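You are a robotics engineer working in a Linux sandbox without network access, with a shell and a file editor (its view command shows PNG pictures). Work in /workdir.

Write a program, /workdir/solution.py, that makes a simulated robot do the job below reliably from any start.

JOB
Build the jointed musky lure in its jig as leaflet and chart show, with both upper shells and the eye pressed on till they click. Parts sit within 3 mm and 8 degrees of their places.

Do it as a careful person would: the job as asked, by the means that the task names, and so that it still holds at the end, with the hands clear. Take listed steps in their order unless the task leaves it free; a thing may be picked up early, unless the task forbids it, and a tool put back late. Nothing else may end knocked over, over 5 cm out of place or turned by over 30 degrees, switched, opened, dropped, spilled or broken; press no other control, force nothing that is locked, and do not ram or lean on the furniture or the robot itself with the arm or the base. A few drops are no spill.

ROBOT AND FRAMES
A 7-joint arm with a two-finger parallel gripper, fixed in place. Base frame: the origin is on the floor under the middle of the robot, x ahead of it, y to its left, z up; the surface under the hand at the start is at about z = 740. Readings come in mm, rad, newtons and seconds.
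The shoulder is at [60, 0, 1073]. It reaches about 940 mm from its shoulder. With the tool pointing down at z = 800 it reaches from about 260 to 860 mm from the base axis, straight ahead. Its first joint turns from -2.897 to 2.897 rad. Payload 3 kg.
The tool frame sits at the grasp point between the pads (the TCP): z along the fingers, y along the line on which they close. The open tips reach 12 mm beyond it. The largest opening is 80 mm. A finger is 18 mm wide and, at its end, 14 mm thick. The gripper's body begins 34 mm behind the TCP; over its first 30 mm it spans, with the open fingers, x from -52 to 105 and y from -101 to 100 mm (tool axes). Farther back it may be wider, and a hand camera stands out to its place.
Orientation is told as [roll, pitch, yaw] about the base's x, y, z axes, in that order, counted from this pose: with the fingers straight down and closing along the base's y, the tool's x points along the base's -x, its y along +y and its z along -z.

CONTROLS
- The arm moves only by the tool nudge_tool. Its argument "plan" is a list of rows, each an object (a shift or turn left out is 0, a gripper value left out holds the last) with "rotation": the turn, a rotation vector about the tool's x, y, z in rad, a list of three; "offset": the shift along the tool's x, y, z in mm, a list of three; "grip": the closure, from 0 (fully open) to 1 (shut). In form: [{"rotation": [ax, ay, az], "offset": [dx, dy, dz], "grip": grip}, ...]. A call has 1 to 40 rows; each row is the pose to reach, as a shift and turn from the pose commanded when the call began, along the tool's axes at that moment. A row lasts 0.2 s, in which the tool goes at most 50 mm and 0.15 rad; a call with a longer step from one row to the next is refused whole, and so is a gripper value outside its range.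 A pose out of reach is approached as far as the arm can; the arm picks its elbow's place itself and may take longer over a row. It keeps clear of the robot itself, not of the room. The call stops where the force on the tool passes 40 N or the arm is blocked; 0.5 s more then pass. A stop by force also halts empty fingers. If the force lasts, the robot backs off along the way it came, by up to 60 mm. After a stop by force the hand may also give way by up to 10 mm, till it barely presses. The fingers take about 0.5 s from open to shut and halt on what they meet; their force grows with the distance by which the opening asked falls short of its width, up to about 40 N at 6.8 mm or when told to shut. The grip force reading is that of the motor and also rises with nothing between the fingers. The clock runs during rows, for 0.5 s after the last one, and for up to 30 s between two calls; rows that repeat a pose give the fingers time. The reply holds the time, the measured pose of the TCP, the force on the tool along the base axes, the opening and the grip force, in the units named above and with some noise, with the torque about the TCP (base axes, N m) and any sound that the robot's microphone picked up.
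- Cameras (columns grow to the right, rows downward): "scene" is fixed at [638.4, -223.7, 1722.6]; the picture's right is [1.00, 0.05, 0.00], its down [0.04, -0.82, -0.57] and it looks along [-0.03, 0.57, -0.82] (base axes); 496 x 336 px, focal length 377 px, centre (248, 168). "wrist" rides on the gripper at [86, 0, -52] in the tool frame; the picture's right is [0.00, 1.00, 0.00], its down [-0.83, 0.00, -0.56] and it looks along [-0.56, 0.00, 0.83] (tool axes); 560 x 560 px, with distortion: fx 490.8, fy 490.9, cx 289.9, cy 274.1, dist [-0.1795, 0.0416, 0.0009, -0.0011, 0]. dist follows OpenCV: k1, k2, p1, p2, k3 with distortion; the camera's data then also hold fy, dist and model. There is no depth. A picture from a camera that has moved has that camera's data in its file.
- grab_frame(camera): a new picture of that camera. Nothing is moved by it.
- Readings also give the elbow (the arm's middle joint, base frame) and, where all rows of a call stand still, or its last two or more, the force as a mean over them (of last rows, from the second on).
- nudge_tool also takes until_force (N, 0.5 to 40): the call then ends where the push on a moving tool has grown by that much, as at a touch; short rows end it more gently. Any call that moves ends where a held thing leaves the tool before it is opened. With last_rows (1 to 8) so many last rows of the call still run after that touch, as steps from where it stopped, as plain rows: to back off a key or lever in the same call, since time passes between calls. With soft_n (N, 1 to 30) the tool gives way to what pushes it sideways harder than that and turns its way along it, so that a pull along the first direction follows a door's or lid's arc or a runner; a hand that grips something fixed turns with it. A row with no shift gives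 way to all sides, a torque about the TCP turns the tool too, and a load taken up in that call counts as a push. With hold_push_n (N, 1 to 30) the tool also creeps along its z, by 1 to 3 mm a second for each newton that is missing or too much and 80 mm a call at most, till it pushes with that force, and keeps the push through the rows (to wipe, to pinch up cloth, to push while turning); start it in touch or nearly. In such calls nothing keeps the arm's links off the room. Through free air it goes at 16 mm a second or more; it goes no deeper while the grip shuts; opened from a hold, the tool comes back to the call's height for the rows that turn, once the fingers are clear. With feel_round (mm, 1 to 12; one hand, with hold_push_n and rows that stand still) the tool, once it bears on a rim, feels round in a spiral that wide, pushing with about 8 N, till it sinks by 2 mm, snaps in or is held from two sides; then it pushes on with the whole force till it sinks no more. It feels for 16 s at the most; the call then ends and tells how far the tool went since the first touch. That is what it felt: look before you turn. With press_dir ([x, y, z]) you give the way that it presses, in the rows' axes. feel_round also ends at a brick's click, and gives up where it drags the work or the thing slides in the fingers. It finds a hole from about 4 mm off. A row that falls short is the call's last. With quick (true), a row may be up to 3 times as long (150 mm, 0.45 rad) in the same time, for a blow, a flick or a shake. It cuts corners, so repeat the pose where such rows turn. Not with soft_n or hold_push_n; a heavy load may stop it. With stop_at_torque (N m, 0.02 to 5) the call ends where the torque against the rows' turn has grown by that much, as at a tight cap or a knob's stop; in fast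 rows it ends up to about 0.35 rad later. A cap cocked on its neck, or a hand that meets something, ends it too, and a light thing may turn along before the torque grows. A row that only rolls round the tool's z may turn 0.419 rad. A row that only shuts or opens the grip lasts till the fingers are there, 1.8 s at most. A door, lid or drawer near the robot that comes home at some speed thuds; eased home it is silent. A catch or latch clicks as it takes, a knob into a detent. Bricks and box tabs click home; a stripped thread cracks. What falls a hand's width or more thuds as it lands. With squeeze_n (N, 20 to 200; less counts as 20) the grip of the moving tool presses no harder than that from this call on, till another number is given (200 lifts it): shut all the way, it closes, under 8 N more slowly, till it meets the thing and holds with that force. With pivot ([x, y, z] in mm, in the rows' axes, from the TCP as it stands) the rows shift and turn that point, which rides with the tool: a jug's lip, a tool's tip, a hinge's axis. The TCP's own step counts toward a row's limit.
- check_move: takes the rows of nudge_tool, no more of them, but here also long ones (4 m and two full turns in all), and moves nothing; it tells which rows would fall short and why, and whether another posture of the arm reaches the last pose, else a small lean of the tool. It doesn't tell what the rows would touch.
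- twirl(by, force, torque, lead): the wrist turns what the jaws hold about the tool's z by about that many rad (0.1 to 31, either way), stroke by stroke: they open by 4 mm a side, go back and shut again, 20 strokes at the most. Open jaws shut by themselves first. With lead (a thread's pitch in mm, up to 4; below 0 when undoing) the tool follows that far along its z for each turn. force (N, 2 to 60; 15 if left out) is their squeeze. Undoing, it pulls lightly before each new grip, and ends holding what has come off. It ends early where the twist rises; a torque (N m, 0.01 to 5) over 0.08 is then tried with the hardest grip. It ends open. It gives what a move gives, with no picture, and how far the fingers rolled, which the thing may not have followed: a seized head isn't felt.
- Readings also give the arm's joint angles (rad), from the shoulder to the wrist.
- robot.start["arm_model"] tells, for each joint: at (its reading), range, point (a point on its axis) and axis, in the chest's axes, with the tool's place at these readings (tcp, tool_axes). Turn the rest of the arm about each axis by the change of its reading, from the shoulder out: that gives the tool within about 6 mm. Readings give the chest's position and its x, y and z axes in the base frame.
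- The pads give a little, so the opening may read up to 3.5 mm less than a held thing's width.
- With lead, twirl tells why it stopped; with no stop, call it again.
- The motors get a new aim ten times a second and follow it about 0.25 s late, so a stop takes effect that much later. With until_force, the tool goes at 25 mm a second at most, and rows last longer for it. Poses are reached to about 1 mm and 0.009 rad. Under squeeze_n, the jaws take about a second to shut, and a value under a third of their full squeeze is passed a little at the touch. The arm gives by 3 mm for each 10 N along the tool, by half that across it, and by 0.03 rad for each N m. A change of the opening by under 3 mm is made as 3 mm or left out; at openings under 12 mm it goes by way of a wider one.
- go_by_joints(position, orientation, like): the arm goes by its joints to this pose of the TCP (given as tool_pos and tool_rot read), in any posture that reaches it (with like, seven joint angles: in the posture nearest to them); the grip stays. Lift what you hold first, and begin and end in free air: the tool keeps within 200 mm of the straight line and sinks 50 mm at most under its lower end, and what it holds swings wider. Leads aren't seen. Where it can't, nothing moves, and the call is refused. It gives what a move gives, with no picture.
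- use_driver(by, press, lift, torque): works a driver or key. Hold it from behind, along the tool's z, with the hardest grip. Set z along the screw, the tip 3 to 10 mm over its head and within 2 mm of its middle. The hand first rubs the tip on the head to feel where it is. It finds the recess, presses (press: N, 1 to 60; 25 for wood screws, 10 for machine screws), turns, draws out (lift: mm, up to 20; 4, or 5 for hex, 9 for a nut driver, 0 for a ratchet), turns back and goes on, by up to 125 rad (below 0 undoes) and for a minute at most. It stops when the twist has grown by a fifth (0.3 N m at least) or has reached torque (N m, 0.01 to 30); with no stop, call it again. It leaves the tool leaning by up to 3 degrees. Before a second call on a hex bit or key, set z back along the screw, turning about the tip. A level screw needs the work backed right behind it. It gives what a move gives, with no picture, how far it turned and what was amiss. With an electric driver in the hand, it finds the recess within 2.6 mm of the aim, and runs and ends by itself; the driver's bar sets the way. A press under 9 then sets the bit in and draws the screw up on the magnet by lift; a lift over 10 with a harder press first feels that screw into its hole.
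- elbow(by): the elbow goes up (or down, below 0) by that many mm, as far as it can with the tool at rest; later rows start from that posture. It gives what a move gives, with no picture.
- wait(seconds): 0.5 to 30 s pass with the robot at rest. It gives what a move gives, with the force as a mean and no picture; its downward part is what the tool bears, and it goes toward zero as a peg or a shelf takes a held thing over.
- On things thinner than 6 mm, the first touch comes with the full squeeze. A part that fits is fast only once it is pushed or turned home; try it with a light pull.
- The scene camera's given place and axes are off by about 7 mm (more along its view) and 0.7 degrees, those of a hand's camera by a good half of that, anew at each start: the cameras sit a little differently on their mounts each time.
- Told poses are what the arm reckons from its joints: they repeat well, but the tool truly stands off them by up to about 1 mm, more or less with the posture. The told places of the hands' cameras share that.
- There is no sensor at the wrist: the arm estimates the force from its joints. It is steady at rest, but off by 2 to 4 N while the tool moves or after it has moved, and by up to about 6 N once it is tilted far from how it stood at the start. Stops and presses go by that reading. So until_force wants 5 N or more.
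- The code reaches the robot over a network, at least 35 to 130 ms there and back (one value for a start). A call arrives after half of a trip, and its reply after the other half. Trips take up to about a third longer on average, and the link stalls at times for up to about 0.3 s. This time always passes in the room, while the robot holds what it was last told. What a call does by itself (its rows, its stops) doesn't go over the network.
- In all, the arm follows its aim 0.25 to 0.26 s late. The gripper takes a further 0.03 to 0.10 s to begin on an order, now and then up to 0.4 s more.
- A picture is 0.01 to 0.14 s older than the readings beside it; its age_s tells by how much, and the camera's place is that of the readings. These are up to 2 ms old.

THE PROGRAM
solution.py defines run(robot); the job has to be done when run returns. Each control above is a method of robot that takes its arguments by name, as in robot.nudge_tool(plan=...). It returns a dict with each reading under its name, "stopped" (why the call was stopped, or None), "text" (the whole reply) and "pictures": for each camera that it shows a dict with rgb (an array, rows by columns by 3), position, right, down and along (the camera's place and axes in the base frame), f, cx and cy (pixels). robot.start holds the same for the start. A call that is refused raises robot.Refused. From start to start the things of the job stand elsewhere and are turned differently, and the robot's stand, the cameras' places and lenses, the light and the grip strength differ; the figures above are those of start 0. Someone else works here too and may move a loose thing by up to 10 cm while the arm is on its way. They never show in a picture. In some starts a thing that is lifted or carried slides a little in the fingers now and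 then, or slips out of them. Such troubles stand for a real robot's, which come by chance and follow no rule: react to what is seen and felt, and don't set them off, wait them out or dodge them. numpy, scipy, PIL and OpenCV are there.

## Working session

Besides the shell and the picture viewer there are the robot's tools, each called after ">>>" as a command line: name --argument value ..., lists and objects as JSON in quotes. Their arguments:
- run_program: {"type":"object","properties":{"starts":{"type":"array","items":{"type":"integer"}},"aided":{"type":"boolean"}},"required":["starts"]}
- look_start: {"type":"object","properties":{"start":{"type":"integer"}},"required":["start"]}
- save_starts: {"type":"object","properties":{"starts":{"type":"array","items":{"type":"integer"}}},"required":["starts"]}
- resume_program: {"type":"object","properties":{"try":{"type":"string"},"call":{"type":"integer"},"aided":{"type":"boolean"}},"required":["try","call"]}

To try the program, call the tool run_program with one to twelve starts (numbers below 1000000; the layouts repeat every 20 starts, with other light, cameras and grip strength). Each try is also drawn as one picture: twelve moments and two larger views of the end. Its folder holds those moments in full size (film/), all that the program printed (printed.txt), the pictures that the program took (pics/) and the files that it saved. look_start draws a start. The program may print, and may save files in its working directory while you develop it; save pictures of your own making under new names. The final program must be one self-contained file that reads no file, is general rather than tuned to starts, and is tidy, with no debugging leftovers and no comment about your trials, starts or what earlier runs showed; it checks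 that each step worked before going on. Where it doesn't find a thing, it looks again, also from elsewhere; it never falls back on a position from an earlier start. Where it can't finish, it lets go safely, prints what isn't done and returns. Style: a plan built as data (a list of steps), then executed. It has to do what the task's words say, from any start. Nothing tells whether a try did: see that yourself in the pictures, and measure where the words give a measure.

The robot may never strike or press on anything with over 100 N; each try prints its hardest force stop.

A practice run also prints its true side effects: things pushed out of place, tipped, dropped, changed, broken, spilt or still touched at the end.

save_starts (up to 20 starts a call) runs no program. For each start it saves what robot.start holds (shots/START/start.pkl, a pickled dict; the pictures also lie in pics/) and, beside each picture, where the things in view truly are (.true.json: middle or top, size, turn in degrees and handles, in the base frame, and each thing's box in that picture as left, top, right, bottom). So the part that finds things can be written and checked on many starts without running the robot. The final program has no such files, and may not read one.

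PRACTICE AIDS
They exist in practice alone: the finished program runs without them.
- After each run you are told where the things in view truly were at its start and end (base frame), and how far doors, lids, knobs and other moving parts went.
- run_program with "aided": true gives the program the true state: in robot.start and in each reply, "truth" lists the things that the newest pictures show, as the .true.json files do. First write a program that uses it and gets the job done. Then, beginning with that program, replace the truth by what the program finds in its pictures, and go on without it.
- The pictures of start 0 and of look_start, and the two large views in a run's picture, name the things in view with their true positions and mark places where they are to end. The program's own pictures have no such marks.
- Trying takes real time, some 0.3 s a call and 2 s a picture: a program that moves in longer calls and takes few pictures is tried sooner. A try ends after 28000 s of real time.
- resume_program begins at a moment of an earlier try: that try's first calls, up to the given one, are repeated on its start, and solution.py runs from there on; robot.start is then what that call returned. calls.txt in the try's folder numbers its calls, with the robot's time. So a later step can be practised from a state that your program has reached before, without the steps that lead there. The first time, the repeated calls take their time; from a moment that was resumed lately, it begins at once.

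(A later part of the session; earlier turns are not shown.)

View /workdir/runs/046_start4019/film.png

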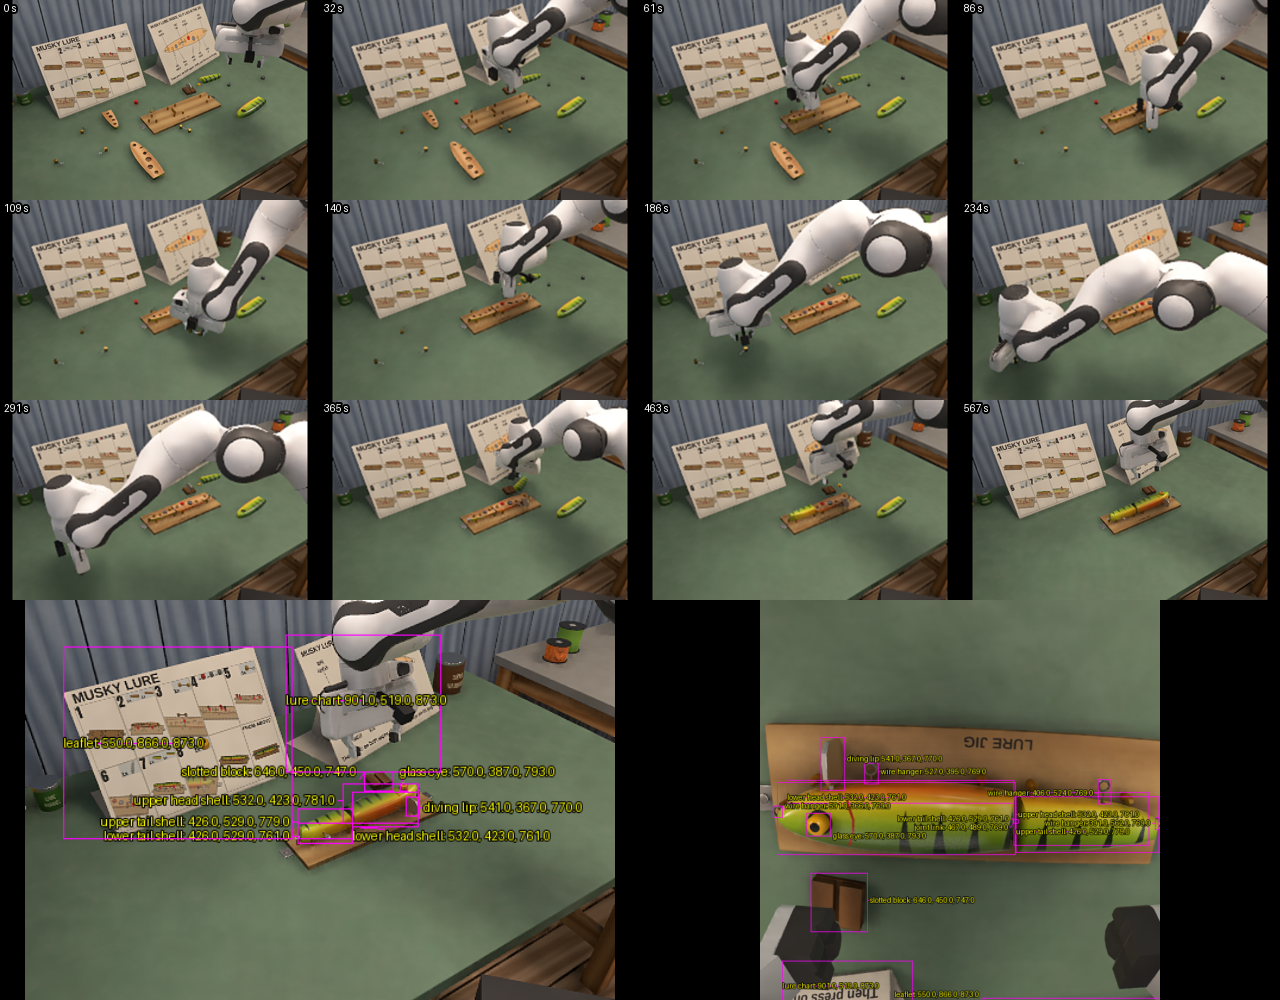

